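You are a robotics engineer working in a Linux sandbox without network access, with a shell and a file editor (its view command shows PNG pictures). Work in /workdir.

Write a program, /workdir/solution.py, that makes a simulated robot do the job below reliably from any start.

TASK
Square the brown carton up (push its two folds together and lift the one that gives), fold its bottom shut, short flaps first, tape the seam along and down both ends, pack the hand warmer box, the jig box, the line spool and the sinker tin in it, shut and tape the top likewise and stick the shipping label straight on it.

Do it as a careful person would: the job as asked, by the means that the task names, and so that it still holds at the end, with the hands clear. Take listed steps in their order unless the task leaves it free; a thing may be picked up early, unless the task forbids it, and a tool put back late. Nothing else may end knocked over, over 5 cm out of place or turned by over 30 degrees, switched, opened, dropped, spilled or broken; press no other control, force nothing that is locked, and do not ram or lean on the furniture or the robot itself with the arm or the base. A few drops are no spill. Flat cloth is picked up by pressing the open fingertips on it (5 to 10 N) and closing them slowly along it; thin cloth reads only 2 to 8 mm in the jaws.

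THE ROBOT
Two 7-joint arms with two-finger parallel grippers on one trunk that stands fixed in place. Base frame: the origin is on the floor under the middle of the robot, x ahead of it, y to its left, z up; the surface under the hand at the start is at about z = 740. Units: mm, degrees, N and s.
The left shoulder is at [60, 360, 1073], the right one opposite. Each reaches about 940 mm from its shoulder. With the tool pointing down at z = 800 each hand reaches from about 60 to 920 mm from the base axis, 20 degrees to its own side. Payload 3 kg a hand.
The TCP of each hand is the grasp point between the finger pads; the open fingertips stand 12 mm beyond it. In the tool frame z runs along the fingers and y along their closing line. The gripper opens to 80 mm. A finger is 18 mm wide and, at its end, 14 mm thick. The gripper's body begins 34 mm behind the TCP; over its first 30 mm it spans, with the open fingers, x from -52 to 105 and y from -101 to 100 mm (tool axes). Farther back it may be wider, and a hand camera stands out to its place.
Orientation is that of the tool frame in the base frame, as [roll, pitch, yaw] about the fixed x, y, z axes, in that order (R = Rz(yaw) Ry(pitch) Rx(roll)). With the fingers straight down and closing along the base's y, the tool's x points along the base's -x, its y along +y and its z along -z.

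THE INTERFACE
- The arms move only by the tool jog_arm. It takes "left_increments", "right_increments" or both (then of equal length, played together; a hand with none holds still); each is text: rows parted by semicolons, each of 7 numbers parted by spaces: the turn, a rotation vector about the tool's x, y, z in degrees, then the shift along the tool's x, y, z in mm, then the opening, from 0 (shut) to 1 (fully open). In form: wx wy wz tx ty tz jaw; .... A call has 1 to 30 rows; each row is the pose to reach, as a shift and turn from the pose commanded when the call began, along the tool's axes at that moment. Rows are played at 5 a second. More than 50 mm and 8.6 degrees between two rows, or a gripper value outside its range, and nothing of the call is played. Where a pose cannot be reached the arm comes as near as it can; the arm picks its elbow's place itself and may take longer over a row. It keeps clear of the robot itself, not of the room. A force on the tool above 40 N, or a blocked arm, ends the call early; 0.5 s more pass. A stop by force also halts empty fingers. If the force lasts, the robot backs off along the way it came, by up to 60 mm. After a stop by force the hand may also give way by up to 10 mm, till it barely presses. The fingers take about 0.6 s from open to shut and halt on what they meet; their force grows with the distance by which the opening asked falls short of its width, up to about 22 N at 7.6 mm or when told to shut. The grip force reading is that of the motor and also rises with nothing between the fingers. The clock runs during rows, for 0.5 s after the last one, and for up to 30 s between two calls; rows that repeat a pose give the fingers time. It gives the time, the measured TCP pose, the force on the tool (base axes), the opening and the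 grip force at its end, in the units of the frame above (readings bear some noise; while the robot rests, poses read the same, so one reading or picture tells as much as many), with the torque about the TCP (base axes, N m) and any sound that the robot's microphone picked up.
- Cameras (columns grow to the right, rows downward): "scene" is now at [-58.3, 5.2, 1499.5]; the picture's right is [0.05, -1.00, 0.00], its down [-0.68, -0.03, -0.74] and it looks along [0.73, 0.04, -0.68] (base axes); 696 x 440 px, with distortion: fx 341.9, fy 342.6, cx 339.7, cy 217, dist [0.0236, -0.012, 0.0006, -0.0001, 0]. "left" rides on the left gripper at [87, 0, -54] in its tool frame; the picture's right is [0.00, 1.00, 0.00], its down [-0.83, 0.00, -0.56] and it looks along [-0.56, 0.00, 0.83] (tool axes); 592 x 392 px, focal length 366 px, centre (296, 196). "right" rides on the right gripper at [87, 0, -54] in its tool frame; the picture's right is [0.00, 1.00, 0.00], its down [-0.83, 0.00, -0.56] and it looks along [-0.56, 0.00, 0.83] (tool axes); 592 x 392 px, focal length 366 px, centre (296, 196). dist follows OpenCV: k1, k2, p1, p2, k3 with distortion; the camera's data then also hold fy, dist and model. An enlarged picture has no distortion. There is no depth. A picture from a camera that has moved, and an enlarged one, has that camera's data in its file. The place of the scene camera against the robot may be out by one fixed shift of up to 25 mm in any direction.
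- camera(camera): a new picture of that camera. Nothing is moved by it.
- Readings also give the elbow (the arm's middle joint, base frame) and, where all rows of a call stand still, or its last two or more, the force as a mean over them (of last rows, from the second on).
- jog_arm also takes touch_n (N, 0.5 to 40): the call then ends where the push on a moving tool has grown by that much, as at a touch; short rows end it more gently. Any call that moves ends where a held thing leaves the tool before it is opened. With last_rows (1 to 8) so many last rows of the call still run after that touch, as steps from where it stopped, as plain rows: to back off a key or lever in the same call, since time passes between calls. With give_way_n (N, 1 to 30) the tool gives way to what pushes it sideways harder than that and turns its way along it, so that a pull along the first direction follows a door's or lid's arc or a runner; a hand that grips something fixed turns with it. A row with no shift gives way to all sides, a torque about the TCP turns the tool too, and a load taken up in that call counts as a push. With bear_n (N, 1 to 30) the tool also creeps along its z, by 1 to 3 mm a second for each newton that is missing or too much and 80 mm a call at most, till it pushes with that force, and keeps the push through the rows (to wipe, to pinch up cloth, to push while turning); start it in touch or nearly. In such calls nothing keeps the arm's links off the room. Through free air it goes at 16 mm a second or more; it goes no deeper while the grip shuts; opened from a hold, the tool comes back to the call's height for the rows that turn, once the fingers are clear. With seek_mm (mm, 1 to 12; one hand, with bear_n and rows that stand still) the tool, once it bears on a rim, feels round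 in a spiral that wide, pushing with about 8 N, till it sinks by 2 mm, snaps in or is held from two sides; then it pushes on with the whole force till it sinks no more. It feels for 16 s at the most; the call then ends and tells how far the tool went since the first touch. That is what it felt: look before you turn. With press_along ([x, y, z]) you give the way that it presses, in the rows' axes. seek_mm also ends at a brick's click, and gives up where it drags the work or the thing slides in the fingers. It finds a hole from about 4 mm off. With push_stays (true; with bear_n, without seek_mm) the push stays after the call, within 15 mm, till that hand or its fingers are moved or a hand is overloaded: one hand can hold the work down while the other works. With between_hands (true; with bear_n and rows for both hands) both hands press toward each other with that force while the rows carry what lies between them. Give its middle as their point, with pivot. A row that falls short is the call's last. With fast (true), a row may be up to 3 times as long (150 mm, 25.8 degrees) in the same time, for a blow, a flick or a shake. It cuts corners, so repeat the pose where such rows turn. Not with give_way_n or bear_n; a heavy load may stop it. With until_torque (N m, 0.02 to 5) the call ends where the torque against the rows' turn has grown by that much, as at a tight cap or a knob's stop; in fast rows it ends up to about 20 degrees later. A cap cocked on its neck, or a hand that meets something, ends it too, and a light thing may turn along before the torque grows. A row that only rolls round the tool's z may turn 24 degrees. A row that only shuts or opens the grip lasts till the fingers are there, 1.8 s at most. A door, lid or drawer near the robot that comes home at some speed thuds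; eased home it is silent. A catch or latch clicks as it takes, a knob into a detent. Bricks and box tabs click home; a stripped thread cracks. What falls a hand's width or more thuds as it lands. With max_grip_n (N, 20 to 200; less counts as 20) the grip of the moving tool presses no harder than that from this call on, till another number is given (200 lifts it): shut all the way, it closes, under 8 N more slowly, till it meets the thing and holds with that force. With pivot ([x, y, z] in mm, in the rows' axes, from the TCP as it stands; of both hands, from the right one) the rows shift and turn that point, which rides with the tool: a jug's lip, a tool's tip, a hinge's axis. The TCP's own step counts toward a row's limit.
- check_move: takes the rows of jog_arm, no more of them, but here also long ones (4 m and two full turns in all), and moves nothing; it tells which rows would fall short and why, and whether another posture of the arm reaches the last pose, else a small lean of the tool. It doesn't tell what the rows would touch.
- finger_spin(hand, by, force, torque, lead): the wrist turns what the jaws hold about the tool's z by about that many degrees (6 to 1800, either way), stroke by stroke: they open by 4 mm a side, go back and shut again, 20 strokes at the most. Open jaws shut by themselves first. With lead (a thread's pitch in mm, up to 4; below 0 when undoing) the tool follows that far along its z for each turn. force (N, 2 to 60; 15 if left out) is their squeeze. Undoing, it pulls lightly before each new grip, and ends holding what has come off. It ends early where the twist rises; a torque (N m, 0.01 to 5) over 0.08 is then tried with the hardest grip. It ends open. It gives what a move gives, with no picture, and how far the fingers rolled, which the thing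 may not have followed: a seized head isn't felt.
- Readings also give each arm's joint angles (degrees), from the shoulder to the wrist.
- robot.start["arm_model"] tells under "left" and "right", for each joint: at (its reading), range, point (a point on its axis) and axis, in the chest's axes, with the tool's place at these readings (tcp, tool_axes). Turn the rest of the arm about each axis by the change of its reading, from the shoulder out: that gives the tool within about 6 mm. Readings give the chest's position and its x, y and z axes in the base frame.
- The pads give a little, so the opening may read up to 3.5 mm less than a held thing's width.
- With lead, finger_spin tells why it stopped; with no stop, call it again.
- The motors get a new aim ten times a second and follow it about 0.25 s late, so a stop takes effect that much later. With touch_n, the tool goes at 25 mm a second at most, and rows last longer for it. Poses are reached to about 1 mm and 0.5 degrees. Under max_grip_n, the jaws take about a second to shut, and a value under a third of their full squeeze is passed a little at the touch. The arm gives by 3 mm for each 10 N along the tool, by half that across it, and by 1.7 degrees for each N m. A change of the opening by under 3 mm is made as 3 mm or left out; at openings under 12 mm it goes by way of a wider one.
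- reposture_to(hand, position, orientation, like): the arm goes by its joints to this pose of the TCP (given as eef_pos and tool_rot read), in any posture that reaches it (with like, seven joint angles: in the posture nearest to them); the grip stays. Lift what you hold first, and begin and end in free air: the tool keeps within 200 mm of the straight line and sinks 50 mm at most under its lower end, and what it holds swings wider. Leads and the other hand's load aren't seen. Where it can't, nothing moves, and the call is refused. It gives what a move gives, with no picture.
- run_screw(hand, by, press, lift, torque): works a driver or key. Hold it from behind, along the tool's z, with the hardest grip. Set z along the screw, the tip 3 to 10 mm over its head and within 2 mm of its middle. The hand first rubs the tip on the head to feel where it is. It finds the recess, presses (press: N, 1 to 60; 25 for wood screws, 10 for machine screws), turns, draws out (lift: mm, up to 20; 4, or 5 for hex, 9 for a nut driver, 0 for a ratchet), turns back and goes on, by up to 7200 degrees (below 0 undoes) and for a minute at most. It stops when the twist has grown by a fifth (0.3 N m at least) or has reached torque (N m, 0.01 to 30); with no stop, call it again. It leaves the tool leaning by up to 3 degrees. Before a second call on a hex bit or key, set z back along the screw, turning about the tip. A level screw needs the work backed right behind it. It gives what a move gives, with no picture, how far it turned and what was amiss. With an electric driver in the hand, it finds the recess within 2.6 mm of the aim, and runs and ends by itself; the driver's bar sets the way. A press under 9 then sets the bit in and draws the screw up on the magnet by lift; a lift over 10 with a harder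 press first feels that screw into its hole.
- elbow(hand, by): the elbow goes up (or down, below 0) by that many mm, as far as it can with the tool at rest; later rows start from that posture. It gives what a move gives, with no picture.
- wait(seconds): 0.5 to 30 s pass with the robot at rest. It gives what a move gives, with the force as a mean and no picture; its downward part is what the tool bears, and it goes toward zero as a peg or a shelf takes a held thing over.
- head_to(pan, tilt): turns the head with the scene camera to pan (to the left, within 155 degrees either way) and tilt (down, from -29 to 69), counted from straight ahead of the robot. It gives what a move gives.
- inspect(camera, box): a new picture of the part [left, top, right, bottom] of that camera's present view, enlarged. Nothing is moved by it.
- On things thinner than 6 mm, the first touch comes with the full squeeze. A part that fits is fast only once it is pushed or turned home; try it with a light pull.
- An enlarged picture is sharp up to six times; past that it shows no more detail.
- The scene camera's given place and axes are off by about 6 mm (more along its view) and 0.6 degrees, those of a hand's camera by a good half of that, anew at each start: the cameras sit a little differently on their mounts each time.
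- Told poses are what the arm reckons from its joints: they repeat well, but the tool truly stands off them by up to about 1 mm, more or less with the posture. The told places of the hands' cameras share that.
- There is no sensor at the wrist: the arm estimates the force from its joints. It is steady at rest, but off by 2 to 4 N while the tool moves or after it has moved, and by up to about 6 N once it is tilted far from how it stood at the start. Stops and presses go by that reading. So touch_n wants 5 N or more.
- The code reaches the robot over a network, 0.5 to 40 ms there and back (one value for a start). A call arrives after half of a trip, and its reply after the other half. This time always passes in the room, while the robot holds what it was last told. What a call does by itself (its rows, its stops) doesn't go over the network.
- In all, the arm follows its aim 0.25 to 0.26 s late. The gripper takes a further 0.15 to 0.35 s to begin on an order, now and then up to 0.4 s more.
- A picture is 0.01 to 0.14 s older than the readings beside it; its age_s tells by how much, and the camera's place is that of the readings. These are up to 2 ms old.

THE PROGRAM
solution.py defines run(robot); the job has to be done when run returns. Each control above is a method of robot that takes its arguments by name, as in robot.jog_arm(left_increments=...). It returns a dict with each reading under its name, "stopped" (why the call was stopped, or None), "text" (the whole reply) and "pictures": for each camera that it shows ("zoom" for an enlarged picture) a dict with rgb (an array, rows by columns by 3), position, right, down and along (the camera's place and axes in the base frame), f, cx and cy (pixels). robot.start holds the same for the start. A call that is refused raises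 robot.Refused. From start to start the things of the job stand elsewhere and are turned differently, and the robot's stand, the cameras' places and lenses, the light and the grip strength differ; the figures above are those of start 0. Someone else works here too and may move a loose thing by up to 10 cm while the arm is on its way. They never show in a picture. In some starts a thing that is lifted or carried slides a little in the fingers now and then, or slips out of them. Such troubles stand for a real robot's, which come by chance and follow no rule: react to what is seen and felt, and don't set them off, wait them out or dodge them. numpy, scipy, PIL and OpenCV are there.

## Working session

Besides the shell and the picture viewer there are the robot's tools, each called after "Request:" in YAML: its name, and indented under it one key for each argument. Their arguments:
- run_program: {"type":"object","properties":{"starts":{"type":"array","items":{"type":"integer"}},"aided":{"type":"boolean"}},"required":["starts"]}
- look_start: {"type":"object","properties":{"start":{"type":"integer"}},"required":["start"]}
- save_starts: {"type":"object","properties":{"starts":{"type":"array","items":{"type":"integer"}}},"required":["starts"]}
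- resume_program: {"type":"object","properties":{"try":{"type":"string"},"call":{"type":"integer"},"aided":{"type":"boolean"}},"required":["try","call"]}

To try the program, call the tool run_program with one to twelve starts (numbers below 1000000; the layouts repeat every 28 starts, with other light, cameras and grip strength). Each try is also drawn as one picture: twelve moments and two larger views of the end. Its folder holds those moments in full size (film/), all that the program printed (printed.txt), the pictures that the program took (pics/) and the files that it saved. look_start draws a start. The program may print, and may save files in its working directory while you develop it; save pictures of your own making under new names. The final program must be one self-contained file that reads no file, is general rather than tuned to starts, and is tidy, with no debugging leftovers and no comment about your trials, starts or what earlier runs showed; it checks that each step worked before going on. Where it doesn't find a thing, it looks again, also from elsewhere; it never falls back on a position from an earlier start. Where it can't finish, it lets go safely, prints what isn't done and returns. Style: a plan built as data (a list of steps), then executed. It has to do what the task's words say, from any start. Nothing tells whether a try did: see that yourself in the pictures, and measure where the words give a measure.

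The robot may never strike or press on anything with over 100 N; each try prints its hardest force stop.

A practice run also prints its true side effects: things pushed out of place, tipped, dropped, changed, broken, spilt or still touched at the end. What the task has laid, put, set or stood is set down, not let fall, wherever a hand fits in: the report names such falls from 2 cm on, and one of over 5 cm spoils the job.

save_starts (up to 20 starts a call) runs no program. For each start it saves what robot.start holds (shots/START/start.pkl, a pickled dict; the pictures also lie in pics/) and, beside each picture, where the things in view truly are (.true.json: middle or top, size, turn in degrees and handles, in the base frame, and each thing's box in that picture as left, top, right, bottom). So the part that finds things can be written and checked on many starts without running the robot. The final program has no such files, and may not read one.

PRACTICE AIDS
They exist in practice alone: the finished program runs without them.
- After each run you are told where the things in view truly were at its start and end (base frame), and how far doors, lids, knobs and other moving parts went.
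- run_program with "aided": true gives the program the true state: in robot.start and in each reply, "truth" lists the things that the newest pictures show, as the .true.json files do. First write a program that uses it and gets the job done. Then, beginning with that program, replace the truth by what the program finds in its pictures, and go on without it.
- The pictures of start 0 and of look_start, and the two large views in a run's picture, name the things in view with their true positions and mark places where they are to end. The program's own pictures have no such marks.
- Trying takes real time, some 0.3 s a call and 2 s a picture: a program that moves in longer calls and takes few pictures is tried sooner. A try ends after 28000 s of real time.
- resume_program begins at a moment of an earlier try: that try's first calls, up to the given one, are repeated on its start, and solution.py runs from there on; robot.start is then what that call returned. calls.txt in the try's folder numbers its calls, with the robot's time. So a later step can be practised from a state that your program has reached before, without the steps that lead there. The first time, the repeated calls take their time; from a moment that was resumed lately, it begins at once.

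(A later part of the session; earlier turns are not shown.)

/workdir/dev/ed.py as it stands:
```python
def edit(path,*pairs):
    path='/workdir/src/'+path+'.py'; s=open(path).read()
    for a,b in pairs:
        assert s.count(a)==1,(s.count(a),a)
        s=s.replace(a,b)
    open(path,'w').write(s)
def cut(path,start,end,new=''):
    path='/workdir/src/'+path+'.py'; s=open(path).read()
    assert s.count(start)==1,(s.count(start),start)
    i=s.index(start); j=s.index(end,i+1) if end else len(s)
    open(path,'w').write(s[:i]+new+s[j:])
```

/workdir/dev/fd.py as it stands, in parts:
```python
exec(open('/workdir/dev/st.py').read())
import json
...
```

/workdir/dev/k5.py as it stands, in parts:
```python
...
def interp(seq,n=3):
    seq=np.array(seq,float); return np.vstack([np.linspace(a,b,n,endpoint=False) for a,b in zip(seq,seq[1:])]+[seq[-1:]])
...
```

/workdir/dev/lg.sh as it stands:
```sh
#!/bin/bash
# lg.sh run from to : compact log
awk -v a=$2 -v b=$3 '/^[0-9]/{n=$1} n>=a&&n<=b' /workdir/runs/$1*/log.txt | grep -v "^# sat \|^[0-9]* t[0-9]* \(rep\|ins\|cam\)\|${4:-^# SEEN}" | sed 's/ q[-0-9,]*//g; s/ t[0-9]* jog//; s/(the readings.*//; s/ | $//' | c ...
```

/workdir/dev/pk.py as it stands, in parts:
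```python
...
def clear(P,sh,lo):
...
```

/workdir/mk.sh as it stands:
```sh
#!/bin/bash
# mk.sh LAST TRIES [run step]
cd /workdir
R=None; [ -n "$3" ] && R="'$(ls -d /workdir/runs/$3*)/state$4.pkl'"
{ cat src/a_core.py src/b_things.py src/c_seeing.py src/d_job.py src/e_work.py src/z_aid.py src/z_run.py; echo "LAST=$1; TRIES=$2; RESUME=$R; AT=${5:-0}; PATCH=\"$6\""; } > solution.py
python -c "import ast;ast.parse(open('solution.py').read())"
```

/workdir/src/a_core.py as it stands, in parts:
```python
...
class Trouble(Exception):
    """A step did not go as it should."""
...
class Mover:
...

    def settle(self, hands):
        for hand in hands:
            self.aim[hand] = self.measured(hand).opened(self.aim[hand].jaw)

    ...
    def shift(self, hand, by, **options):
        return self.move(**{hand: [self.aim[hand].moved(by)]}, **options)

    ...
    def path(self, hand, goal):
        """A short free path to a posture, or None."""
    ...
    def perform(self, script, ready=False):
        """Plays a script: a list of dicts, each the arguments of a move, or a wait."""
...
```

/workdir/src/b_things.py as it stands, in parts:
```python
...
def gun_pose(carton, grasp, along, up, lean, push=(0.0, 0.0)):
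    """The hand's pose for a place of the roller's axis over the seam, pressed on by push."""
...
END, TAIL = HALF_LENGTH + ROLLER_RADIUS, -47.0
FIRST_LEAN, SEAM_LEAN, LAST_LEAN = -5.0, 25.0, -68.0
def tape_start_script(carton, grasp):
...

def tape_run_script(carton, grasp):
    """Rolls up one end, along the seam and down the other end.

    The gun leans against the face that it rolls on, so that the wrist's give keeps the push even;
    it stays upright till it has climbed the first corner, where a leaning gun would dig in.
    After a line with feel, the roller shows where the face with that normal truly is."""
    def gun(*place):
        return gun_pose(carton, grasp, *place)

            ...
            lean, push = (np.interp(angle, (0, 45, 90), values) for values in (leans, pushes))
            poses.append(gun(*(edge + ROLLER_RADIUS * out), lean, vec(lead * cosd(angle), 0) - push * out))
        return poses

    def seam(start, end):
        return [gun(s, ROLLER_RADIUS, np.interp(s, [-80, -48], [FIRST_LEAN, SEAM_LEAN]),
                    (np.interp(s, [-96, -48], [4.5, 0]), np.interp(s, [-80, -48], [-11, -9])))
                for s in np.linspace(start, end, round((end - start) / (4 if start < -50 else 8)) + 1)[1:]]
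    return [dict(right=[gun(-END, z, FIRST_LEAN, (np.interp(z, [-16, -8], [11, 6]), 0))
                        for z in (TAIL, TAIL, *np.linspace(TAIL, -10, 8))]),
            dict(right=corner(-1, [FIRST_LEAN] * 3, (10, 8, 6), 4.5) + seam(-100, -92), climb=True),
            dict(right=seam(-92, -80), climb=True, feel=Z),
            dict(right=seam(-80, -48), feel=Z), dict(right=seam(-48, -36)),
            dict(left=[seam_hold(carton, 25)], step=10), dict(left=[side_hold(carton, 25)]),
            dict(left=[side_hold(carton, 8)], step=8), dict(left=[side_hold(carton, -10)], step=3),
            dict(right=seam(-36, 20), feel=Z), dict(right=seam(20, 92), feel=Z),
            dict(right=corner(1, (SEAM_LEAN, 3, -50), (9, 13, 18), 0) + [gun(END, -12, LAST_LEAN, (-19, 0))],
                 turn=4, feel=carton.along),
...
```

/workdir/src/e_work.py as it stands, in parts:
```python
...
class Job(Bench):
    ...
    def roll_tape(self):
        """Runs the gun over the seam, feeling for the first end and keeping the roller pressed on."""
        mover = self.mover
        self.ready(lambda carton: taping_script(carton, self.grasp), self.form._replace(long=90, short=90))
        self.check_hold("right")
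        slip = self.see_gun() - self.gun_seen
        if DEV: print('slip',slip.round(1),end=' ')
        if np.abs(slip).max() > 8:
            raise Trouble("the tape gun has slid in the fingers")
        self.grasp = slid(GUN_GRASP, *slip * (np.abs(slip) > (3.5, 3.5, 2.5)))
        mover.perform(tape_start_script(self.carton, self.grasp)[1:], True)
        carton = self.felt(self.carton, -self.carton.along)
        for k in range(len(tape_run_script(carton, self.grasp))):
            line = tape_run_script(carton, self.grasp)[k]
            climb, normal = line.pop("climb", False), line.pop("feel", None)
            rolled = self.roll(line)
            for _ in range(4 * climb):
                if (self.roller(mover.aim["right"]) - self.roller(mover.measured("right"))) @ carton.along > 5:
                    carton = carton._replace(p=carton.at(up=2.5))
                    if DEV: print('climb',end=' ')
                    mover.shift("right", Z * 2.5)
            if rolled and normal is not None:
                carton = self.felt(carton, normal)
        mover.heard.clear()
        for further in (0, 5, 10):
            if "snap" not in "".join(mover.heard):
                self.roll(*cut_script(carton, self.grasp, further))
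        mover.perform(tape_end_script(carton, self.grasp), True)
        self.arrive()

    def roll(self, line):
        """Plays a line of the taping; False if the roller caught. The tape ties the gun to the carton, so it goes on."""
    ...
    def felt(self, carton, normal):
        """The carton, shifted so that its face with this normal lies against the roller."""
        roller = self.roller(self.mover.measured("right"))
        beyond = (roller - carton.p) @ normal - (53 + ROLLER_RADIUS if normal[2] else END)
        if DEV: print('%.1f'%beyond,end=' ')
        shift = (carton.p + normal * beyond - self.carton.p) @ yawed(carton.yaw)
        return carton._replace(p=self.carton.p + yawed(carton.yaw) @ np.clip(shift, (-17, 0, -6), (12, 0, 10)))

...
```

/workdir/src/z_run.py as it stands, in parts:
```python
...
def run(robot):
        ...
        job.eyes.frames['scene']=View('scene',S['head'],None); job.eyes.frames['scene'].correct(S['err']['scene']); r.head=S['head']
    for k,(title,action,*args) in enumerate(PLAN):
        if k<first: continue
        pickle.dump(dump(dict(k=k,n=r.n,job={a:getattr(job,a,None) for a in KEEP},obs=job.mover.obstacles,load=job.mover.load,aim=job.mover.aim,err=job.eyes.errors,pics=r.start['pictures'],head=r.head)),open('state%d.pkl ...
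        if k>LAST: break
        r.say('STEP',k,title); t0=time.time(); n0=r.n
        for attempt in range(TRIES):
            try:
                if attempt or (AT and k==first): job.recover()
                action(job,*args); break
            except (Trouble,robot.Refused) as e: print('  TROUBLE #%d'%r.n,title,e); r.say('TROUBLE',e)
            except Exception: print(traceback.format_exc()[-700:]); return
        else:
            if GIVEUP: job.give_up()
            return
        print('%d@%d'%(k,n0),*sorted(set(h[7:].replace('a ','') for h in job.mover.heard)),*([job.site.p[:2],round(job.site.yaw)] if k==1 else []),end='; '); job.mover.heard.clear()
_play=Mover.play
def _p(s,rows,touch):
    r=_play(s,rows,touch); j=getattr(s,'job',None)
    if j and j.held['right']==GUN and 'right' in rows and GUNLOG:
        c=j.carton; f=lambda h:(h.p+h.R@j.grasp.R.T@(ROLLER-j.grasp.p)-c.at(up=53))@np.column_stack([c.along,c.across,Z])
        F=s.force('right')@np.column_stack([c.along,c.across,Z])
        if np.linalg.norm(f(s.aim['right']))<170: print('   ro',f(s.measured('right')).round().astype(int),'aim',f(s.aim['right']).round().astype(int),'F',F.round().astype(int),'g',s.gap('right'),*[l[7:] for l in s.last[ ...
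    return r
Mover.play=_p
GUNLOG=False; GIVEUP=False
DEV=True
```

Request:
resume_program:
  try: "069_start4"
  call: 571
  aided: true

```text
start 4: the program ran to its end; ended at 1275 s after 226 calls; force stops 0; side effects: hand warmer box was let fall 2 cm into its place; jig box was let fall 2 cm into its place; line spool was let fall 3 cm into its place; picture: runs/070_start4/film.png
truly, at the start (base frame, mm): hand warmer box middle [580.0, 122.0, 757.0], turned 11.0 degrees; brown carton inside top [655.0, -225.0, 818.0], turned -90.0 degrees; jig box middle [649.0, -49.0, 753.0], turned -124.0 degrees; line spool middle [784.0, 137.0, 752.0], turned 129.0 degrees; sinker tin middle [675.0, 191.0, 754.0], turned 10.0 degrees; shipping label middle [839.0, -30.0, 815.0], turned -77.0 degrees; brown carton back bottom flap middle [611.0, -375.0, 751.0], turned to 0.0 degrees (shut 90.0, open 0.0); brown carton front bottom flap middle [611.0, -225.0, 742.0], turned to 0.0 degrees (shut 90.0, open 0.0); brown carton left bottom flap middle [615.0, -200.0, 748.0], turned to 0.0 degrees (shut 90.0, open 0.0); brown carton back wall middle [700.0, -375.0, 751.0], turned to 178.0 degrees (shut 90.0, open 0.0); brown carton left wall middle [700.0, -200.0, 748.0], turned to 2.0 degrees (shut 90.0, open 0.0); brown carton back top flap middle [789.0, -375.0, 751.0], turned to 0.0 degrees (shut 90.0, open 0.0); brown carton front top flap middle [789.0, -225.0, 742.0], turned to 0.0 degrees (shut 90.0, open 0.0); brown carton left top flap middle [785.0, -200.0, 748.0], turned to 0.0 degrees (shut 90.0, open 0.0); label feeder middle [865.0, -24.0, 777.0], turned -77.0 degrees; blue tape gun middle [808.0, -571.0, 769.0], turned 33.0 degrees
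truly, at the end (base frame, mm): brown carton middle [711.0, -14.0, 792.0], turned -53.0 degrees; jig box middle [676.0, -118.0, 760.0], turned -126.0 degrees; shipping label middle [839.0, -30.0, 815.0], turned -77.0 degrees; brown carton right top flap middle [689.0, -111.0, 839.0], turned to 90.0 degrees (shut 90.0, open 0.0); brown carton right wall middle [712.0, -142.0, 792.0], turned to 89.4 degrees (shut 90.0, open 0.0); brown carton back top flap middle [620.0, -84.0, 843.0], turned to 90.1 degrees (shut 90.0, open 0.0); brown carton front top flap middle [681.0, -37.0, 843.0], turned to 90.3 degrees (shut 90.0, open 0.0); brown carton back wall middle [590.0, -107.0, 792.0], turned to 90.6 degrees (shut 90.0, open 0.0); label feeder middle [865.0, -24.0, 777.0], turned -77.0 degrees; brown carton left top flap middle [612.0, -9.0, 839.0], turned to 90.0 degrees (shut 90.0, open 0.0); leaflet middle [1117.0, -327.0, 873.0], turned -88.0 degrees; brown carton left wall middle [589.0, 21.0, 792.0], turned to 89.4 degrees (shut 90.0, open 0.0); blue tape gun middle [816.0, -568.0, 769.0], turned 32.0 degrees
truly, parts that move: brown carton back bottom flap turns from 90 (shut) to 0 (open) degrees: 0 at the start, 0 to 0 on the way, 0 at the end; brown carton front bottom flap turns from 90 (shut) to 0 (open) degrees: 0 at the start, 0 to 0 on the way, 0 at the end; brown carton left bottom flap turns from 90 (shut) to 0 (open) degrees: 0 at the start, 0 to 0 on the way, 0 at the end; brown carton back wall turns from 90 (shut) to 0 (open) degrees: 178 at the start, 90.5 to 178 on the way, 90.6 at the end; brown carton left wall turns from 90 (shut) to 0 (open) degrees: 2 at the start, 2 to 89.5 on the way, 89.4 at the end; brown carton back top flap turns from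 90 (shut) to 0 (open) degrees: 0 at the start, 0 to 90.3 on the way, 90.1 at the end; brown carton front top flap turns from 90 (shut) to 0 (open) degrees: 0 at the start, 0 to 90.3 on the way, 90.3 at the end; brown carton left top flap turns from 90 (shut) to 0 (open) degrees: 0 at the start, 0 to 90 on the way, 90 at the end
rests 14019/0.91/0.01 7756/0.68/0.17 10731/0.54/0.05 12833/0.79/0.04 rests 12171/0.85/0.01 10967/0.78/0.08 8678/0.60/0.17 9124/0.71/0.13   TROUBLE #638 tape the top stopped (right hand): the held thing left the tool; the commanded pose is now the measured one
rests 14331/0.92/0.01 11826/0.77/0.11 5582/0.61/0.24 12012/0.76/0.10 slip [ 2.6 -0.2 -3.9] -0.3 0.4 -0.5 -0.9 -0.7 -8.5 -0.1 off - -   TROUBLE #723 tape the top there is no tape on the seam at -90, the seam at -70, the seam at -50, the seam at -30, the seam at -10, the seam at 10, the seam at 30, the seam at 50, the seam at 70, the seam at 90, the left end, the right end
slip [ 1.5 -1.  -3.1] 0.2 0.7 -0.6 -0.7 -0.2 -8.5 0.1 off -2/48 -2/47 17@571 snap;
```

```bash
cd /workdir && dev/lg.sh 070 571 730 "xxxx" | cut -c1-150 | head -130
```

```text
# fit 108044 0.91 0.002
#   C 635 -56 119 90 53 88 57 89 err [ 1.5 -1. ] -0.1 
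# SEEN shipping label [-0.4 -0.8  0. ] 0.0
# SEEN shipping label [-0.2 -0.9  0. ] -0.2
# SEEN tape gun [7.5 7.8 0. ] -5.2
590 r4 | L 466,383,1199 F-0,0,-1 g48 R 782,-264,1023 F1,2,-0 g0
596 r4 | L 466,383,1199 F-1,-0,2 g48 R 889,-363,813 F0,-0,-1 g0
597 r4 | L 466,383,1199 F-1,0,2 g48 R 890,-362,813 F-4,-1,12 g0
# MOVED blue tape gun 788.0 -393.0 769.0 132.0
598 r20 | L 466,383,1199 F0,0,1 g48 R 773,-362,812 F4,-1,13 g0
599 r3 | L 466,383,1199 F0,1,1 g48 R 769,-363,817 F1,-0,-1 g0
600 r4 | L 466,383,1199 F0,-1,-1 g48 R 750,-352,953 F1,0,-1 g0
# SEEN tape gun [4.1 4.5 0. ] -2.8
608 r4 | L 466,383,1199 F-1,0,-1 g48 R 715,-301,1051 F-0,1,0 g48
# SEEN tape gun [ 1.9 -2.2  0. ] -0.0
611 r5 | L 466,383,1199 F-1,-2,0 g48 R 832,-419,817 F1,0,0 g48
# SEEN tape gun [ 3.1 -1.9  0. ] -0.1
# SEEN tape gun [ 1.9 -2.2  0. ] -0.0
613 r1 | L 466,383,1199 F-0,-2,0 g48 R 832,-419,777 F-0,2,1 g48
614 r4 | L 466,383,1199 F-0,-2,0 g48 R 832,-419,779 F-0,2,4 g23
616 r4 | L 466,383,1199 F0,-2,0 g48 R 832,-420,806 F1,1,-6 g22
617 r4 | L 466,383,1199 F0,-1,-1 g48 R 832,-419,906 F1,2,-6 g22
620 r4 | L 466,383,1199 F-0,-2,2 g48 R 778,-613,807 F1,1,-4 g22
621 r1 | L 466,383,1199 F-0,-3,2 g48 R 778,-613,777 F1,1,-2 g22
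622 r4 | L 466,383,1199 F-0,-3,1 g48 R 778,-613,776 F2,1,-0 g48
# SEEN tape gun [-2.3 -1.8  0. ] -0.5
# MOVED blue tape gun 811.0 -570.0 769.0 33.0
623 r3 | L 466,383,1199 F0,-2,0 g48 R 778,-613,816 F1,0,-1 g48
624 r3 | L 466,383,1199 F0,-1,-1 g48 R 777,-613,946 F1,1,0 g48
# SEEN tape gun [-1.5 -2.   0. ] -0.5
# SEEN tape gun [ 0.5 -1.   0. ] -0.4
628 r5 | L 466,383,1199 F0,0,-1 g48 R 781,-612,818 F0,-0,1 g48
# SEEN tape gun [ 0.  -1.4  0. ] -0.3
# SEEN tape gun [ 0.5 -1.   0. ] -0.4
630 r1 | L 466,383,1199 F0,-1,-1 g48 R 781,-612,777 F-0,0,-1 g48
631 r4 | L 466,383,1199 F0,-1,-1 g48 R 781,-612,777 F0,-0,-1 g22
633 r4 | L 466,383,1199 F-0,-2,0 g48 R 781,-612,807 F1,1,-5 g22
634 r4 | L 466,383,1199 F-2,1,2 g48 R 781,-612,907 F1,1,-5 g22
635 l4 r4 | L 466,383,1199 F-1,1,2 g48 R 781,-612,907 F1,1,-5 g22
# TROUBLE stopped (right hand): the held thing left the tool; the commanded pose is now the measured one
# MOVED blue tape gun 791.0 -515.0 769.0 65.0
639 r4 | L 603,1,949 F-1,2,1 g48 R 778,-513,876 F-0,0,0 g40
# fit 108210 0.92 0.001
#   C 635 -56 119 90 54 90 56 91 err [ 1.3 -1.1] -0.2 
# SEEN shipping label [-1.  -0.9  0. ] -0.2
# SEEN shipping label [-0.2 -0.9  0. ] -0.2
# SEEN tape gun [ 6.9 -1.   0. ] -4.1
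658 r4 | L 466,383,1198 F-0,-1,0 g48 R 691,-523,1051 F2,-0,-1 g48
# SEEN tape gun [-0.  -0.7  0. ] -0.5
661 r5 | L 466,383,1198 F-0,1,-0 g48 R 786,-568,818 F1,2,0 g48
# SEEN tape gun [ 0.3 -0.6  0. ] -0.7
# SEEN tape gun [-0.  -0.7  0. ] -0.5
663 r1 | L 466,383,1198 F-0,1,-0 g48 R 786,-567,778 F2,1,-1 g48
664 r4 | L 466,383,1198 F-0,1,-0 g48 R 786,-567,777 F2,0,-1 g22
666 r4 | L 466,383,1198 F1,1,0 g48 R 787,-567,807 F-0,1,-5 g22
667 r4 | L 466,383,1198 F-1,-1,0 g48 R 786,-568,906 F1,2,-5 g22
677 l6 | L 604,0,872 F1,0,7 g48 R 713,-215,1010 F0,1,-6 g22
678 l5 | L 604,1,859 F-3,2,16 g47 R 713,-215,1010 F0,1,-6 g22
679 r2 | L 604,1,859 F-3,1,16 g47 R 699,-191,990 F-1,0,-5 g22
680 r7 | L 604,1,859 F-4,2,16 g47 R 688,-170,991 F2,-3,-5 g22
681 r10 | L 604,1,859 F-4,2,16 g47 R 687,-167,1027 F2,-1,-8 g22
682 r11 | L 604,1,859 F-3,2,16 g47 R 677,-150,1049 F-0,-0,2 g22
683 r3 | L 605,1,859 F-2,2,16 g47 R 671,-141,1049 F-0,-2,3 g22
684 r8 | L 605,1,859 F-3,2,16 g47 R 705,-202,1013 F-1,-0,2 g22
685 r2 | L 605,1,858 F-3,2,16 g47 R 700,-192,1012 F0,-1,2 g22
686 l4 | L 603,1,884 F-1,1,1 g48 R 700,-192,1012 F-0,-1,2 g22
687 l13 | L 658,37,890 F2,-0,0 g0 R 700,-192,1012 F-1,-1,2 g22
688 l3 | L 657,36,873 F-0,0,0 g0 R 700,-192,1012 F-1,-1,2 g22
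689 l6 | L 657,36,861 F-4,1,15 g0 R 699,-192,1012 F-1,-0,2 g22
690 r7 | L 657,36,861 F-3,1,15 g0 R 673,-144,1012 F0,0,3 g22
691 r9 | L 657,36,861 F-3,0,15 g0 R 638,-80,1011 F1,0,2 g22
692 r30 | L 658,36,861 F-3,-1,14 g0 R 498,176,942 F0,2,-7 g24
693 r1 | L 658,36,861 F-3,0,15 g0 R 498,174,936 F-2,6,-6 g24
694 r7 | L 658,36,861 F-3,-0,15 g0 R 498,174,905 F-2,6,-6 g24
# MOVED jig box 676.0 -118.0 760.0 -127.0
695 r17 | L 659,34,861 F2,-6,13 g0 R 531,112,969 F-5,7,-5 g23
696 r13 | L 659,34,861 F3,-5,13 g0 R 540,96,976 F-1,6,-3 g22
697 r14 | L 658,34,861 F3,-6,12 g0 R 548,82,984 F-4,8,-1 g22
698 r20 | L 659,34,861 F1,-4,13 g0 R 506,162,954 F-0,0,-6 g22
699 l3 | L 684,40,973 F-0,-0,0 g0 R 506,162,953 F1,1,-6 g22
708 r4 | L 466,383,1199 F-1,0,0 g0 R 781,-612,808 F0,-0,-6 g22
709 r1 | L 466,383,1198 F0,-1,1 g0 R 780,-611,776 F-0,-2,-4 g22
710 r4 | L 466,383,1198 F0,-1,0 g0 R 781,-611,778 F0,-1,1 g48
# SEEN tape gun [-1.5 -3.  -1. ] -0.4
# MOVED blue tape gun 814.0 -569.0 769.0 32.0
711 r3 | L 466,383,1198 F0,-2,2 g0 R 781,-612,816 F1,-0,-3 g48
712 r3 | L 466,383,1198 F-1,-2,-1 g0 R 781,-612,946 F0,-0,-1 g48
# SEEN tape gun [-0.  -0.2  0. ] 0.4
# fit 108353 0.91 0.001
#   C 651 -61 127 89 55 90 57 90 err [ 1.1 -1.4] -0.3 
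# TROUBLE there is no tape on the seam at -90, the seam at -70, the seam at -50, the seam at -30, the seam at -10, the seam at 10, the seam at 30, the
724 l4 | L 466,384,1199 F0,-0,-0 g40 R 759,-282,1001 F1,1,-0 g48
# fit 108692 0.91 0.001
#   C 651 -60 127 89 55 91 57 93 err [ 0.8 -1.1] -0.1 
# SEEN shipping label [-1.1 -1.2  0. ] 0.1
# SEEN shipping label [-0.2 -0.9  0. ] -0.2
```

```bash
cd /workdir && dev/lg.sh 070 730 800 | cut -c1-130 | sed -n 8,36p; grep -n "cam\|ins" runs/070_start4/log.txt | awk -F: '{print $2}' | awk '{printf "%s:%s:%s ", $1,$3,$5}' | tr -d "'},"; ls runs/070_start4/film
```

```text
755 l5 | L 612,-8,858 F-4,1,17 g47 R 750,-206,1010 F-1,0,-7 g22
756 r2 | L 612,-8,858 F-3,-0,16 g47 R 734,-185,990 F-0,-0,-6 g22
757 r7 | L 612,-8,858 F-4,1,17 g47 R 720,-166,991 F4,-3,-5 g22 | heard: rip
758 r10 | L 612,-8,858 F-4,1,17 g47 R 718,-163,1027 F-0,-1,-6 g22 | heard: rip
759 r11 | L 612,-8,858 F-3,1,16 g47 R 704,-148,1049 F0,-1,2 g22 | heard: rip
760 r3 | L 612,-8,858 F-3,1,17 g47 R 699,-140,1049 F-0,-0,3 g22 | heard: rip
761 r8 | L 612,-8,858 F-3,1,17 g47 R 741,-195,1013 F-1,0,1 g22 | heard: rip, rip
762 r2 | L 612,-8,858 F-3,1,17 g47 R 734,-186,1012 F0,-0,3 g22
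763 l4 | L 611,-8,884 F-0,-0,-2 g48 R 735,-186,1012 F1,-0,3 g22
764 l13 | L 660,34,890 F-0,-1,-0 g0 R 734,-186,1012 F-0,-0,2 g22
765 l3 | L 660,34,873 F0,-1,0 g0 R 734,-186,1012 F-0,-0,2 g22
766 l6 | L 660,34,861 F-3,1,15 g0 R 734,-186,1012 F-0,0,1 g22
767 r7 | L 660,34,861 F-3,1,15 g0 R 700,-140,1012 F1,0,1 g22 | heard: rip, rip
768 r9 | L 660,34,861 F-3,1,15 g0 R 657,-83,1012 F0,-1,2 g22 | heard: rip
769 r30 | L 660,34,861 F-2,-1,15 g0 R 482,150,943 F-2,2,-6 g24 | heard: rip
770 r1 | L 660,34,861 F-2,-0,15 g0 R 482,148,937 F-4,6,-6 g24 | heard: rip
771 r7 | L 660,34,861 F-2,-1,15 g0 R 482,149,906 F-3,4,-6 g24 | heard: rip, snap, rip
772 r17 | L 660,34,861 F-1,-1,14 g0 R 526,90,969 F-2,5,-7 g23 | heard: snap
773 r13 | L 660,34,861 F-1,-2,14 g0 R 492,136,954 F0,1,-5 g22
774 l3 | L 685,41,975 F-0,1,1 g0 R 492,137,954 F-0,2,-5 g22
782 r4 | L 466,383,1198 F-0,-3,1 g0 R 783,-610,808 F-1,-1,-6 g22
783 r1 | L 466,383,1198 F1,-2,1 g0 R 783,-611,776 F1,1,-5 g22
784 r4 | L 466,383,1198 F1,-1,0 g0 R 784,-610,778 F1,2,1 g48
785 r3 | L 466,383,1198 F1,-2,0 g0 R 783,-610,815 F0,0,-2 g48
786 r3 | L 466,383,1198 F1,-1,1 g0 R 783,-610,946 F-1,1,-2 g48
# fit 85919 0.75 0.001
#   C 651 -61 127 89 90 90 90 90 err [ 1.5 -0.5] 0.1 
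578:ins: 579:ins: 580:ins: 581:ins: 582:ins: 585:cam: 589:cam: 604:cam: 607:cam: 610:cam: 612:cam: 615:cam: 625:cam: 627:cam: 629:cam: 632:cam: 646:ins: 647:ins: 648:ins: 649:ins: 650:ins: 653:cam: 657:cam: 660:cam: 662:cam: 665:cam: 674:ins: 675:ins: 676:cam: 713:cam: 718:ins: 719:ins: 720:ins: 723:cam: 727:ins: 728:ins: 729:ins: 730:ins: 735:cam: 737:cam: 740:cam: 751:ins: 752:ins: 753:cam: 787:cam: 792:ins: 793:ins: 794:ins: 797:cam: 00_909s.png
01_957s.png
02_957s.png
03_1009s.png
04_1063s.png
05_1063s.png
06_1120s.png
07_1120s.png
08_1180s.png
09_1244s.png
10_1244s.png
11_1275s.png
```

```bash
cd /workdir && python - <<'EOF'
import glob,re
from PIL import Image,ImageEnhance
d=glob.glob('/workdir/runs/070*')[0]
calls=[int(l.split()[0]) for l in open(d+'/log.txt') if re.match(r'\d+ t\d+ (ins|cam)',l)]
fs=sorted(glob.glob(d+'/pics/*.png'),key=lambda f:int(f.split('/')[-1].split('_')[0]))
W=Image.new('RGB',(1184,784))
for n,c in enumerate((665,676,740,753)):
    k=calls.index(c); f=fs[k-len(calls)]; print(f)
    W.paste(Image.open(f).convert('RGB'),(592*(n%2),392*(n//2)))
W.save('pics/m.png')
EOF
```

```text
/workdir/runs/070_start4/pics/724_right.png
/workdir/runs/070_start4/pics/735_right.png
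/workdir/runs/070_start4/pics/801_right.png
/workdir/runs/070_start4/pics/814_right.png
```

View /workdir/pics/m.png

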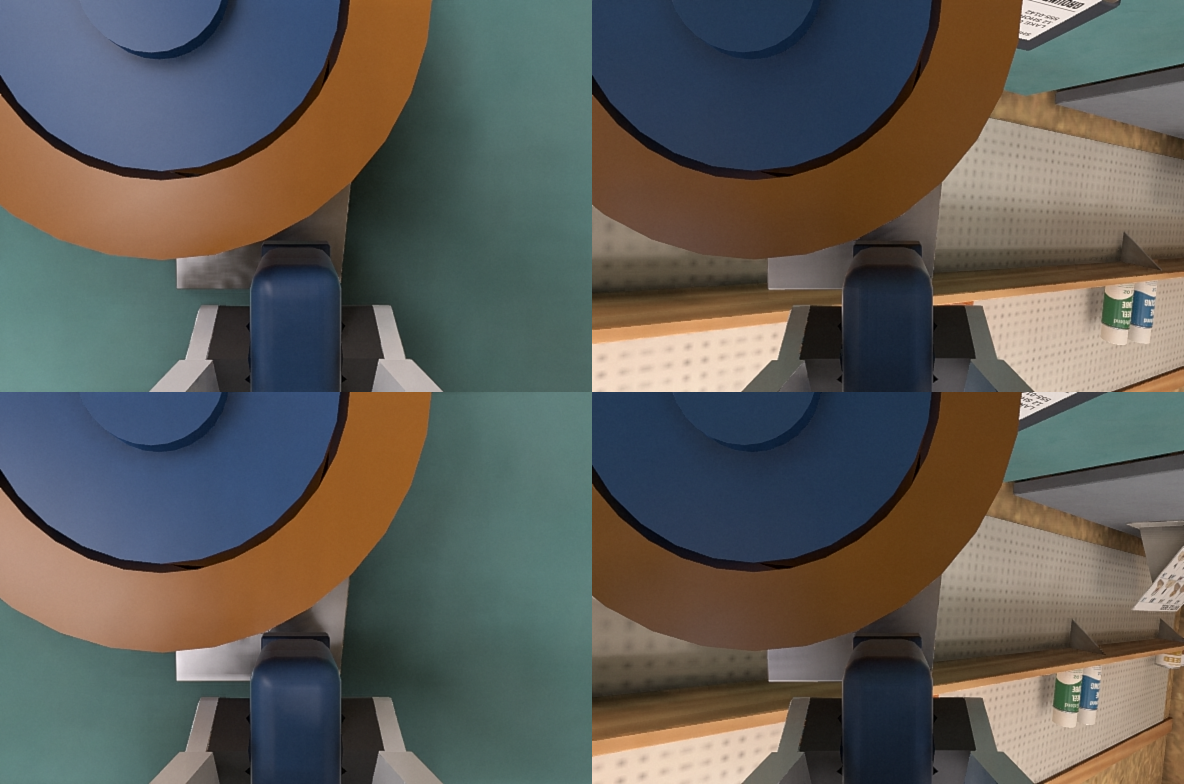

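```bash
cd /workdir && grep -n "heard" runs/070_start4/log.txt | awk -F'|' '{print substr($1,1,22), $NF}' | head -8; grep -n "^68[01] \|^75[78] " runs/070_start4/log.txt | cut -c1-220; python - <<'EOF'
from PIL import Image
W=Image.new('RGB',(1392,880))
for n,f in enumerate(('03_1009s','04_1063s','06_1120s','08_1180s')):
    i=Image.open('/workdir/runs/070_start4/film/%s.png'%f).convert('RGB'); print(i.size)
    W.paste(i.resize((696,440)),(696*(n%2),440*(n//2)))
W.save('/workdir/pics/m.png')
EOF
```

```text
239:757 t1205 jog r7 q  heard: rip
240:758 t1208 jog r10   heard: rip
241:759 t1210 jog r11   heard: rip
242:760 t1212 jog r3 q  heard: rip
243:761 t1214 jog r8 q  heard: rip, rip
249:767 t1224 jog r7 q  heard: rip, rip
250:768 t1226 jog r9 q  heard: rip
251:769 t1233 jog r30   heard: rip
136:680 t1083 jog r7 q-60,59,78,120,-126,26,65 | L 604,1,859 F-4,2,16 g47 R 688,-170,991 F2,-3,-5 g22 | 
137:681 t1085 jog r10 q-61,56,81,120,-118,25,61 | L 604,1,859 F-4,2,16 g47 R 687,-167,1027 F2,-1,-8 g22 | 
239:757 t1205 jog r7 q-55,63,74,112,-117,18,48 | L 612,-8,858 F-4,1,17 g47 R 720,-166,991 F4,-3,-5 g22 | heard: rip
240:758 t1208 jog r10 q-56,59,76,113,-108,17,44 | L 612,-8,858 F-4,1,17 g47 R 718,-163,1027 F-0,-1,-6 g22 | heard: rip
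(640, 400)
(640, 400)
(640, 400)
(640, 400)
```

View /workdir/pics/m.png

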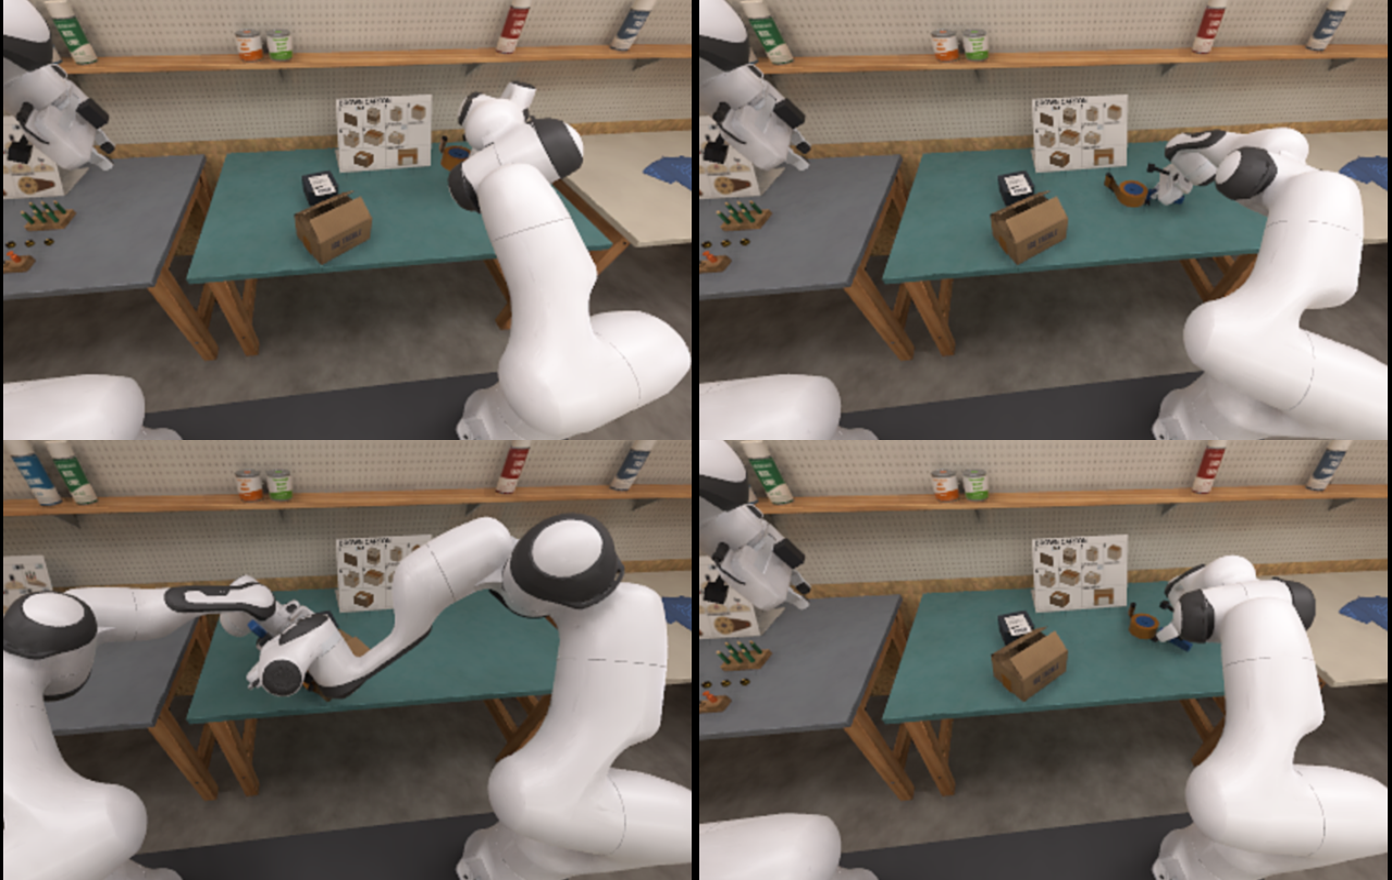

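```bash
cd /workdir && python - <<'EOF'
import glob,re
for d in sorted(glob.glob('runs/06[1-8]*')):
    try: L=[l for l in open(d+'/log.txt') if re.match(r'\d+ t\d+ jog',l)]
    except: continue
    for i,l in enumerate(L):
        if i>2 and re.search(r' jog r\d+ ',l) and re.search(r' jog l5 ',L[i-1]) and re.search(r'g4[5-8] R .* g2[1-3]',l):
            o=[]
            for m in L[i:i+5]:
                F=re.findall(r'F(\S+)',m)[1]; o.append('%s %s%s'%(m.split()[3],F,' RIP' if 'rip' in m else ''))
            print(d[5:],l.split()[0],' | '.join(o))
EOF
```

```text
062_start8 273 r2 -1,0,-5 | r7 1,-3,-6 RIP | r8 1,-2,-6 RIP | r14 -1,0,2 RIP | r8 -1,2,2 RIP
063_start5 559 r2 -2,-2,-4 | r7 1,-5,-5 RIP | r8 1,-4,-7 RIP | r14 0,-2,3 RIP | r8 -2,-1,2 RIP
064_start0 205 r2 -4,-1,-2 | r7 -2,-4,-3 RIP | r8 -3,-3,-4 RIP | r14 -3,-1,-3 RIP | r8 -4,1,2 RIP
064_start0 284 r2 -4,-1,-3 | r7 -1,-4,-3 | r8 -2,-3,-4 RIP | r14 -3,-0,-0 | r8 -4,1,3 RIP
064_start0 363 r2 -4,0,-2 | r7 -2,-3,-2 | r8 -3,-4,-3 | r14 -3,-1,0 RIP | r8 -4,1,3 RIP
064_start0 442 r2 -3,1,-3 | r7 -2,-4,-3 RIP | r8 -2,-3,-3 | r14 -4,0,3 RIP | r8 -4,2,3 RIP
064_start1 188 r2 -0,0,-3 | r7 2,-5,-3 RIP | r8 3,-3,-3 RIP | r14 2,0,-3 RIP | r8 3,1,5 RIP
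064_start1 265 r2 -1,0,-2 | r7 4,-3,-2 RIP | r8 3,-3,-4 RIP | r14 -0,0,-2 RIP | r8 1,-1,5 RIP
064_start1 343 r2 0,-1,-2 | r7 3,-5,-3 RIP | r8 2,-3,-3 RIP | r14 1,-0,-1 RIP | r8 1,1,5 RIP
064_start1 420 r2 1,-1,-2 | r7 4,-5,-2 RIP | r8 4,-3,-4 RIP | r14 -0,-1,-1 RIP | r8 3,1,5 RIP
064_start1 715 r2 2,0,-1 | r7 4,-6,-2 RIP | r8 3,-5,-3 RIP | r14 0,0,-3 RIP | r8 2,1,5 RIP
064_start14 229 r2 1,-2,-2 | r7 6,-5,-2 RIP | r8 1,-5,-5 RIP | r14 2,-6,4 RIP | r8 1,0,4 RIP
064_start14 569 r2 2,-1,-2 | r7 4,-6,-1 RIP | r8 4,-6,-3 RIP | r14 2,-4,5 RIP | r8 -0,1,4 RIP
064_start8 225 r2 -2,2,-4 | r7 1,-4,-4 RIP | r8 0,-2,-6 RIP | r14 -1,0,7 RIP | r8 -1,2,2 RIP
064_start8 580 r2 -2,1,-6 | r7 -0,-3,-5 | r8 1,-3,-4 | r14 3,-9,4 | r8 3,-7,-4
064_start8 679 r2 -2,1,-4 | r7 1,-3,-4 RIP | r8 -0,-4,-6 RIP | r14 -1,-1,1 RIP | r8 -1,-0,4 RIP
065_start0 203 r2 -3,-0,-2 | r7 -2,-4,-3 RIP | r8 -2,-3,-3 RIP | r11 -4,0,-1 RIP | r3 -3,-1,4 RIP
065_start0 508 r2 -5,0,-3 | r7 -2,-3,-2 | r8 -2,-2,-3 RIP | r11 -3,-0,2 RIP | r3 -2,0,4 RIP
065_start1 186 r2 1,0,-4 | r7 3,-4,-4 RIP | r8 2,-3,-4 RIP | r11 1,-1,-3 RIP | r3 2,-1,-4
065_start1 482 r2 0,0,-2 | r7 2,-5,-3 RIP | r8 3,-2,-3 RIP | r11 0,-0,-2 RIP | r3 0,-0,-2
065_start8 232 r2 -1,1,-5 | r7 0,-4,-4 RIP | r8 0,-3,-6 RIP | r11 -1,-0,5 RIP | r3 -2,-0,5 RIP
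065_start8 535 r2 -2,1,-4 | r7 2,-4,-4 RIP | r8 0,-4,-5 RIP | r11 -2,-1,2 RIP | r3 -1,-1,3 RIP
067_start2 205 r2 -1,1,-7 | r7 1,-3,-7 RIP | r8 0,-3,-6 RIP | r11 0,1,1 RIP | r3 1,2,-0 RIP
067_start2 505 r2 1,2,-7 | r7 1,-1,-7 | r8 3,-2,-9 RIP | r11 3,1,-0 RIP | r3 -0,1,-0 RIP
067_start3 167 r2 1,-1,-6 | r7 2,-3,-5 RIP | r8 3,-2,-5 | r11 3,-2,2 RIP | r1 0,1,-2
067_start3 499 r2 -1,-0,-6 | r7 3,-2,-5 | r8 2,-2,-5 | r11 2,-4,2 RIP | r1 -0,-0,-1
067_start3 578 r2 0,0,-4 | r7 3,-4,-5 | r8 2,-4,-5 | r11 4,-4,0 RIP | r1 2,-3,-0
067_start3 656 r2 0,-1,-5 | r7 3,-4,-5 | r8 2,-3,-6 | r11 1,-0,4 RIP | r3 1,-0,2 RIP
067_start3 733 r2 0,-1,-4 | r7 2,-4,-4 | r8 3,-2,-4 | r11 2,-5,5 RIP | r1 0,-1,1
067_start4 275 r2 -1,1,-6 | r7 1,-2,-4 RIP | r8 1,-2,-6 RIP | r11 -1,0,0 RIP | r3 -0,0,0 RIP
067_start7 189 r2 0,-2,-5 | r7 2,-6,-3 RIP | r8 2,-5,-6 RIP | r11 1,-1,2 RIP | r3 1,-1,2 RIP
067_start7 486 r2 1,-0,-3 | r7 2,-4,-4 RIP | r8 2,-4,-4 RIP | r11 2,-1,3 RIP | r3 2,-2,3 RIP
068_start3 499 r2 -1,-0,-4 | r8 2,-4,-6 RIP | r8 2,-2,-5 RIP | r11 4,-3,1 RIP | r1 3,-1,1
```

```bash
cd /workdir && cat > /tmp/e4.py <<'EOF'
import sys; sys.path.insert(0,'/workdir/dev')
from ed import *
edit('b_things',
('''def tape_run_script(carton, grasp):''','''def tape_press_script(carton, grasp, push):
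    """Presses the tape's end on harder."""
    return [dict(right=[gun_pose(carton, grasp, -END, TAIL + up, FIRST_LEAN, (push, 0)) for up in (0, 0, 2, 2, 0)])]


def tape_run_script(carton, grasp):'''),
('''FIRST_LEAN, (np.interp(z, [-16, -8], [11, 6]), 0))
                        for z in (TAIL, TAIL, *np.linspace(TAIL, -10, 8))]),''','''FIRST_LEAN, (np.interp(z, [-16, -8], [11, 6]), 0))
                        for z in np.linspace(TAIL, -10, 8)]),'''))
edit('e_work',
('''        mover.perform(tape_start_script(self.carton, self.grasp)[1:], True)
        carton = self.felt(self.carton, -self.carton.along)
''','''        mover.heard.clear()
        mover.perform(tape_start_script(self.carton, self.grasp)[1:], True)
        carton = self.felt(self.carton, -self.carton.along)
        for push in (11, 14, 17):
            if not mover.has_heard("rip"):
                if DEV: print('push',push,end=' ')
                self.roll(*tape_press_script(carton, self.grasp, push))
        if not mover.has_heard("rip"):
            mover.shift("right", carton.along * -40, step=8)
            raise Trouble("the tape's end doesn't stick")
'''),
('''            if "snap" not in "".join(mover.heard):''','''            if not mover.has_heard("snap"):'''))
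edit('a_core',
('''    def settle(self, hands):''','''    def has_heard(self, sound):
        return any(sound in line for line in self.heard)

    def settle(self, hands):'''))
edit('z_run',('r.n=AT;','r.n=abs(AT);'),('(AT and k==first)','(AT>0 and k==first)'))
EOF
python /tmp/e4.py; ./mk.sh 17 3 067_start4 17 -667 "job.forget(GUN); job.gun_at_home=False; job.held['right']=GUN; job.mover.load['right']=gun_load(GUN_GRASP); job.mover.aim['right']=job.mover.aim['right'].opened(0.0); job.gun_seen=job.see_gun(); print(job.gun_seen)"; grep -B3 -A3 "TROUBLE" runs/064_start8/log.txt | cut -c1-150 | head -30
```

```text
624 t1063 rep r q-22,33,32,88,-2,69,-110 d0 | L 466,383,1199 F0,-1,1 g0 R 726,-278,1001 F-0,-1,0 g48 | hardest press of base, trunk or arm so far: 32 
625 t0 cam {'camera': 'right'} |  | taken
# sat the right end 25
# TROUBLE there is no tape on the seam at -70, the seam at -50, the seam at -30, the seam at -10, the seam at 10, the seam at 30, the seam at 50, the 
626 t1065 jog l4 q-2,-31,-8,132,16,75,-83 | L 466,383,1199 F0,-0,1 g40 R 726,-279,1001 F-1,-2,0 g48 | hardest press of base, trunk or arm so far: 32 N
627 t1067 rep r q-11,2,6,108,5,73,-100 d2 | L 466,383,1199 F-0,-1,0 g40 R 618,-389,1118 F-2,-1,-1 g48 | hardest press of base, trunk or arm so far: 32
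628 t1069 rep r q1,-28,-19,128,11,77,-89 d1 | L 466,382,1199 F-1,0,2 g40 R 467,-463,1198 F0,1,-1 g48 | hardest press of base, trunk or arm so far: 32 
--
756 t1274 jog l15 q5,42,42,86,-83,44,-187 | L 724,-86,1027 F1,-3,2 g0 R 467,-462,1198 F-1,0,-2 g60 | hardest press of base, trunk or arm so far: 32 N
757 t0 ins {'camera': 'scene', 'box': [279, 137, 391, 223]} |  | 5.14 times; it has an f, cx and cy of its own
# SEEN shipping label [  94.3 -132.2 -164. ] 178.0
# TROUBLE the label stayed on its feeder
# MOVED shipping label 729.0 -96.0 955.0 -151.0
758 t1276 jog l4 q5,42,42,86,-83,44,-187 | L 724,-86,1027 F1,-3,2 g40 R 467,-462,1198 F-1,0,-2 g60 | hardest press of base, trunk or arm so far: 32 N
# MOVED shipping label 707.0 120.0 1016.0 -98.0
--
765 t0 ins {'camera': 'scene', 'box': [162, 55, 573, 371]} |  | 1.40 times; it has an f, cx and cy of its own
# SEEN shipping label [ 379.3 -618.6 -318. ] -26.6
# SEEN shipping label [ 375.3 -616.2 -318. ] -24.0
# TROUBLE there is no room to take the label
766 t0 ins {'camera': 'scene', 'box': [153, 136, 421, 342]} |  | 2.15 times; it has an f, cx and cy of its own
767 t0 ins {'camera': 'left', 'box': [75, 0, 494, 322]} |  | 1.22 times; it has an f, cx and cy of its own
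768 t0 ins {'camera': 'right', 'box': [169, 86, 506, 346]} |  | 1.51 times; it has an f, cx and cy of its own
--
769 t0 ins {'camera': 'scene', 'box': [162, 55, 573, 371]} |  | 1.40 times; it has an f, cx and cy of its own
# SEEN shipping label [ 378.1 -620.2 -318. ] -25.7
# SEEN shipping label [ 374.3 -616.2 -318. ] -23.0
# TROUBLE there is no room to take the label
770 t0 ins {'camera': 'scene', 'box': [153, 135, 420, 341]} |  | 2.15 times; it has an f, cx and cy of its own
771 t0 ins {'camera': 'left', 'box': [75, 0, 494, 322]} |  | 1.22 times; it has an f, cx and cy of its own
```

Request:
resume_program:
  try: "070_start4"
  call: 667
  aided: true

```text
start 4: the program ran to its end; ended at 1227 s after 111 calls; force stops 0; side effects: hand warmer box was let fall 2 cm into its place; jig box was let fall 2 cm into its place; line spool was let fall 3 cm into its place; picture: runs/071_start4/film.png
truly, at the start (base frame, mm): hand warmer box middle [580.0, 122.0, 757.0], turned 11.0 degrees; brown carton inside top [655.0, -225.0, 818.0], turned -90.0 degrees; jig box middle [649.0, -49.0, 753.0], turned -124.0 degrees; line spool middle [784.0, 137.0, 752.0], turned 129.0 degrees; sinker tin middle [675.0, 191.0, 754.0], turned 10.0 degrees; shipping label middle [839.0, -30.0, 815.0], turned -77.0 degrees; brown carton back bottom flap middle [611.0, -375.0, 751.0], turned to 0.0 degrees (shut 90.0, open 0.0); brown carton front bottom flap middle [611.0, -225.0, 742.0], turned to 0.0 degrees (shut 90.0, open 0.0); brown carton left bottom flap middle [615.0, -200.0, 748.0], turned to 0.0 degrees (shut 90.0, open 0.0); brown carton back wall middle [700.0, -375.0, 751.0], turned to 178.0 degrees (shut 90.0, open 0.0); brown carton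 left wall middle [700.0, -200.0, 748.0], turned to 2.0 degrees (shut 90.0, open 0.0); brown carton back top flap middle [789.0, -375.0, 751.0], turned to 0.0 degrees (shut 90.0, open 0.0); brown carton front top flap middle [789.0, -225.0, 742.0], turned to 0.0 degrees (shut 90.0, open 0.0); brown carton left top flap middle [785.0, -200.0, 748.0], turned to 0.0 degrees (shut 90.0, open 0.0); label feeder middle [865.0, -24.0, 777.0], turned -77.0 degrees; blue tape gun middle [808.0, -571.0, 769.0], turned 33.0 degrees
truly, at the end (base frame, mm): brown carton middle [702.0, -18.0, 792.0], turned -61.0 degrees; jig box middle [653.0, -117.0, 760.0], turned -134.0 degrees; shipping label middle [839.0, -30.0, 815.0], turned -77.0 degrees; brown carton right top flap middle [665.0, -112.0, 839.0], turned to 90.0 degrees (shut 90.0, open 0.0); brown carton right wall middle [684.0, -145.0, 792.0], turned to 89.5 degrees (shut 90.0, open 0.0); brown carton back top flap middle [601.0, -75.0, 843.0], turned to 90.2 degrees (shut 90.0, open 0.0); brown carton front top flap middle [668.0, -37.0, 843.0], turned to 90.3 degrees (shut 90.0, open 0.0); brown carton right bottom flap middle [665.0, -112.0, 745.0], turned to 89.7 degrees (shut 90.0, open 0.0); brown carton back wall middle [568.0, -94.0, 792.0], turned to 90.5 degrees (shut 90.0, open 0.0); label feeder middle [865.0, -24.0, 777.0], turned -77.0 degrees; brown carton left top flap middle [604.0, 0.0, 839.0], turned to 90.0 degrees (shut 90.0, open 0.0); blue tape gun middle [811.0, -570.0, 769.0], turned 33.0 degrees; leaflet middle [1117.0, -327.0, 873.0], turned -88.0 degrees; brown carton left wall middle [586.0, 33.0, 792.0], turned to 89.5 degrees (shut 90.0, open 0.0)
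truly, parts that move: brown carton back bottom flap turns from 90 (shut) to 0 (open) degrees: 0 at the start, 0 to 0 on the way, 0 at the end; brown carton front bottom flap turns from 90 (shut) to 0 (open) degrees: 0 at the start, 0 to 0 on the way, 0 at the end; brown carton left bottom flap turns from 90 (shut) to 0 (open) degrees: 0 at the start, 0 to 0 on the way, 0 at the end; brown carton back wall turns from 90 (shut) to 0 (open) degrees: 178 at the start, 90.5 to 178 on the way, 90.5 at the end; brown carton left wall turns from 90 (shut) to 0 (open) degrees: 2 at the start, 2 to 89.5 on the way, 89.5 at the end; brown carton back top flap turns from 90 (shut) to 0 (open) degrees: 0 at the start, 0 to 90.3 on the way, 90.2 at the end; brown carton front top flap turns from 90 (shut) to 0 (open) degrees: 0 at the start, 0 to 90.3 on the way, 90.3 at the end; brown carton left top flap turns from 90 (shut) to 0 (open) degrees: 0 at the start, 0 to 90 on the way, 90 at the end
[-38.84497689   1.44697082 -21.91515575]
  TROUBLE #677 tape the top the tape gun isn't in the fingers
rests 15008/0.94/0.00 11366/0.76/0.11 6101/0.51/0.21 12500/0.78/0.10 slip [ 1.1 -0.2 -2.3] -0.1 0.2 -0.6 -0.6 -0.5 -8.5 -0.3 off -2/47 -2/48 17@668 snap;
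```

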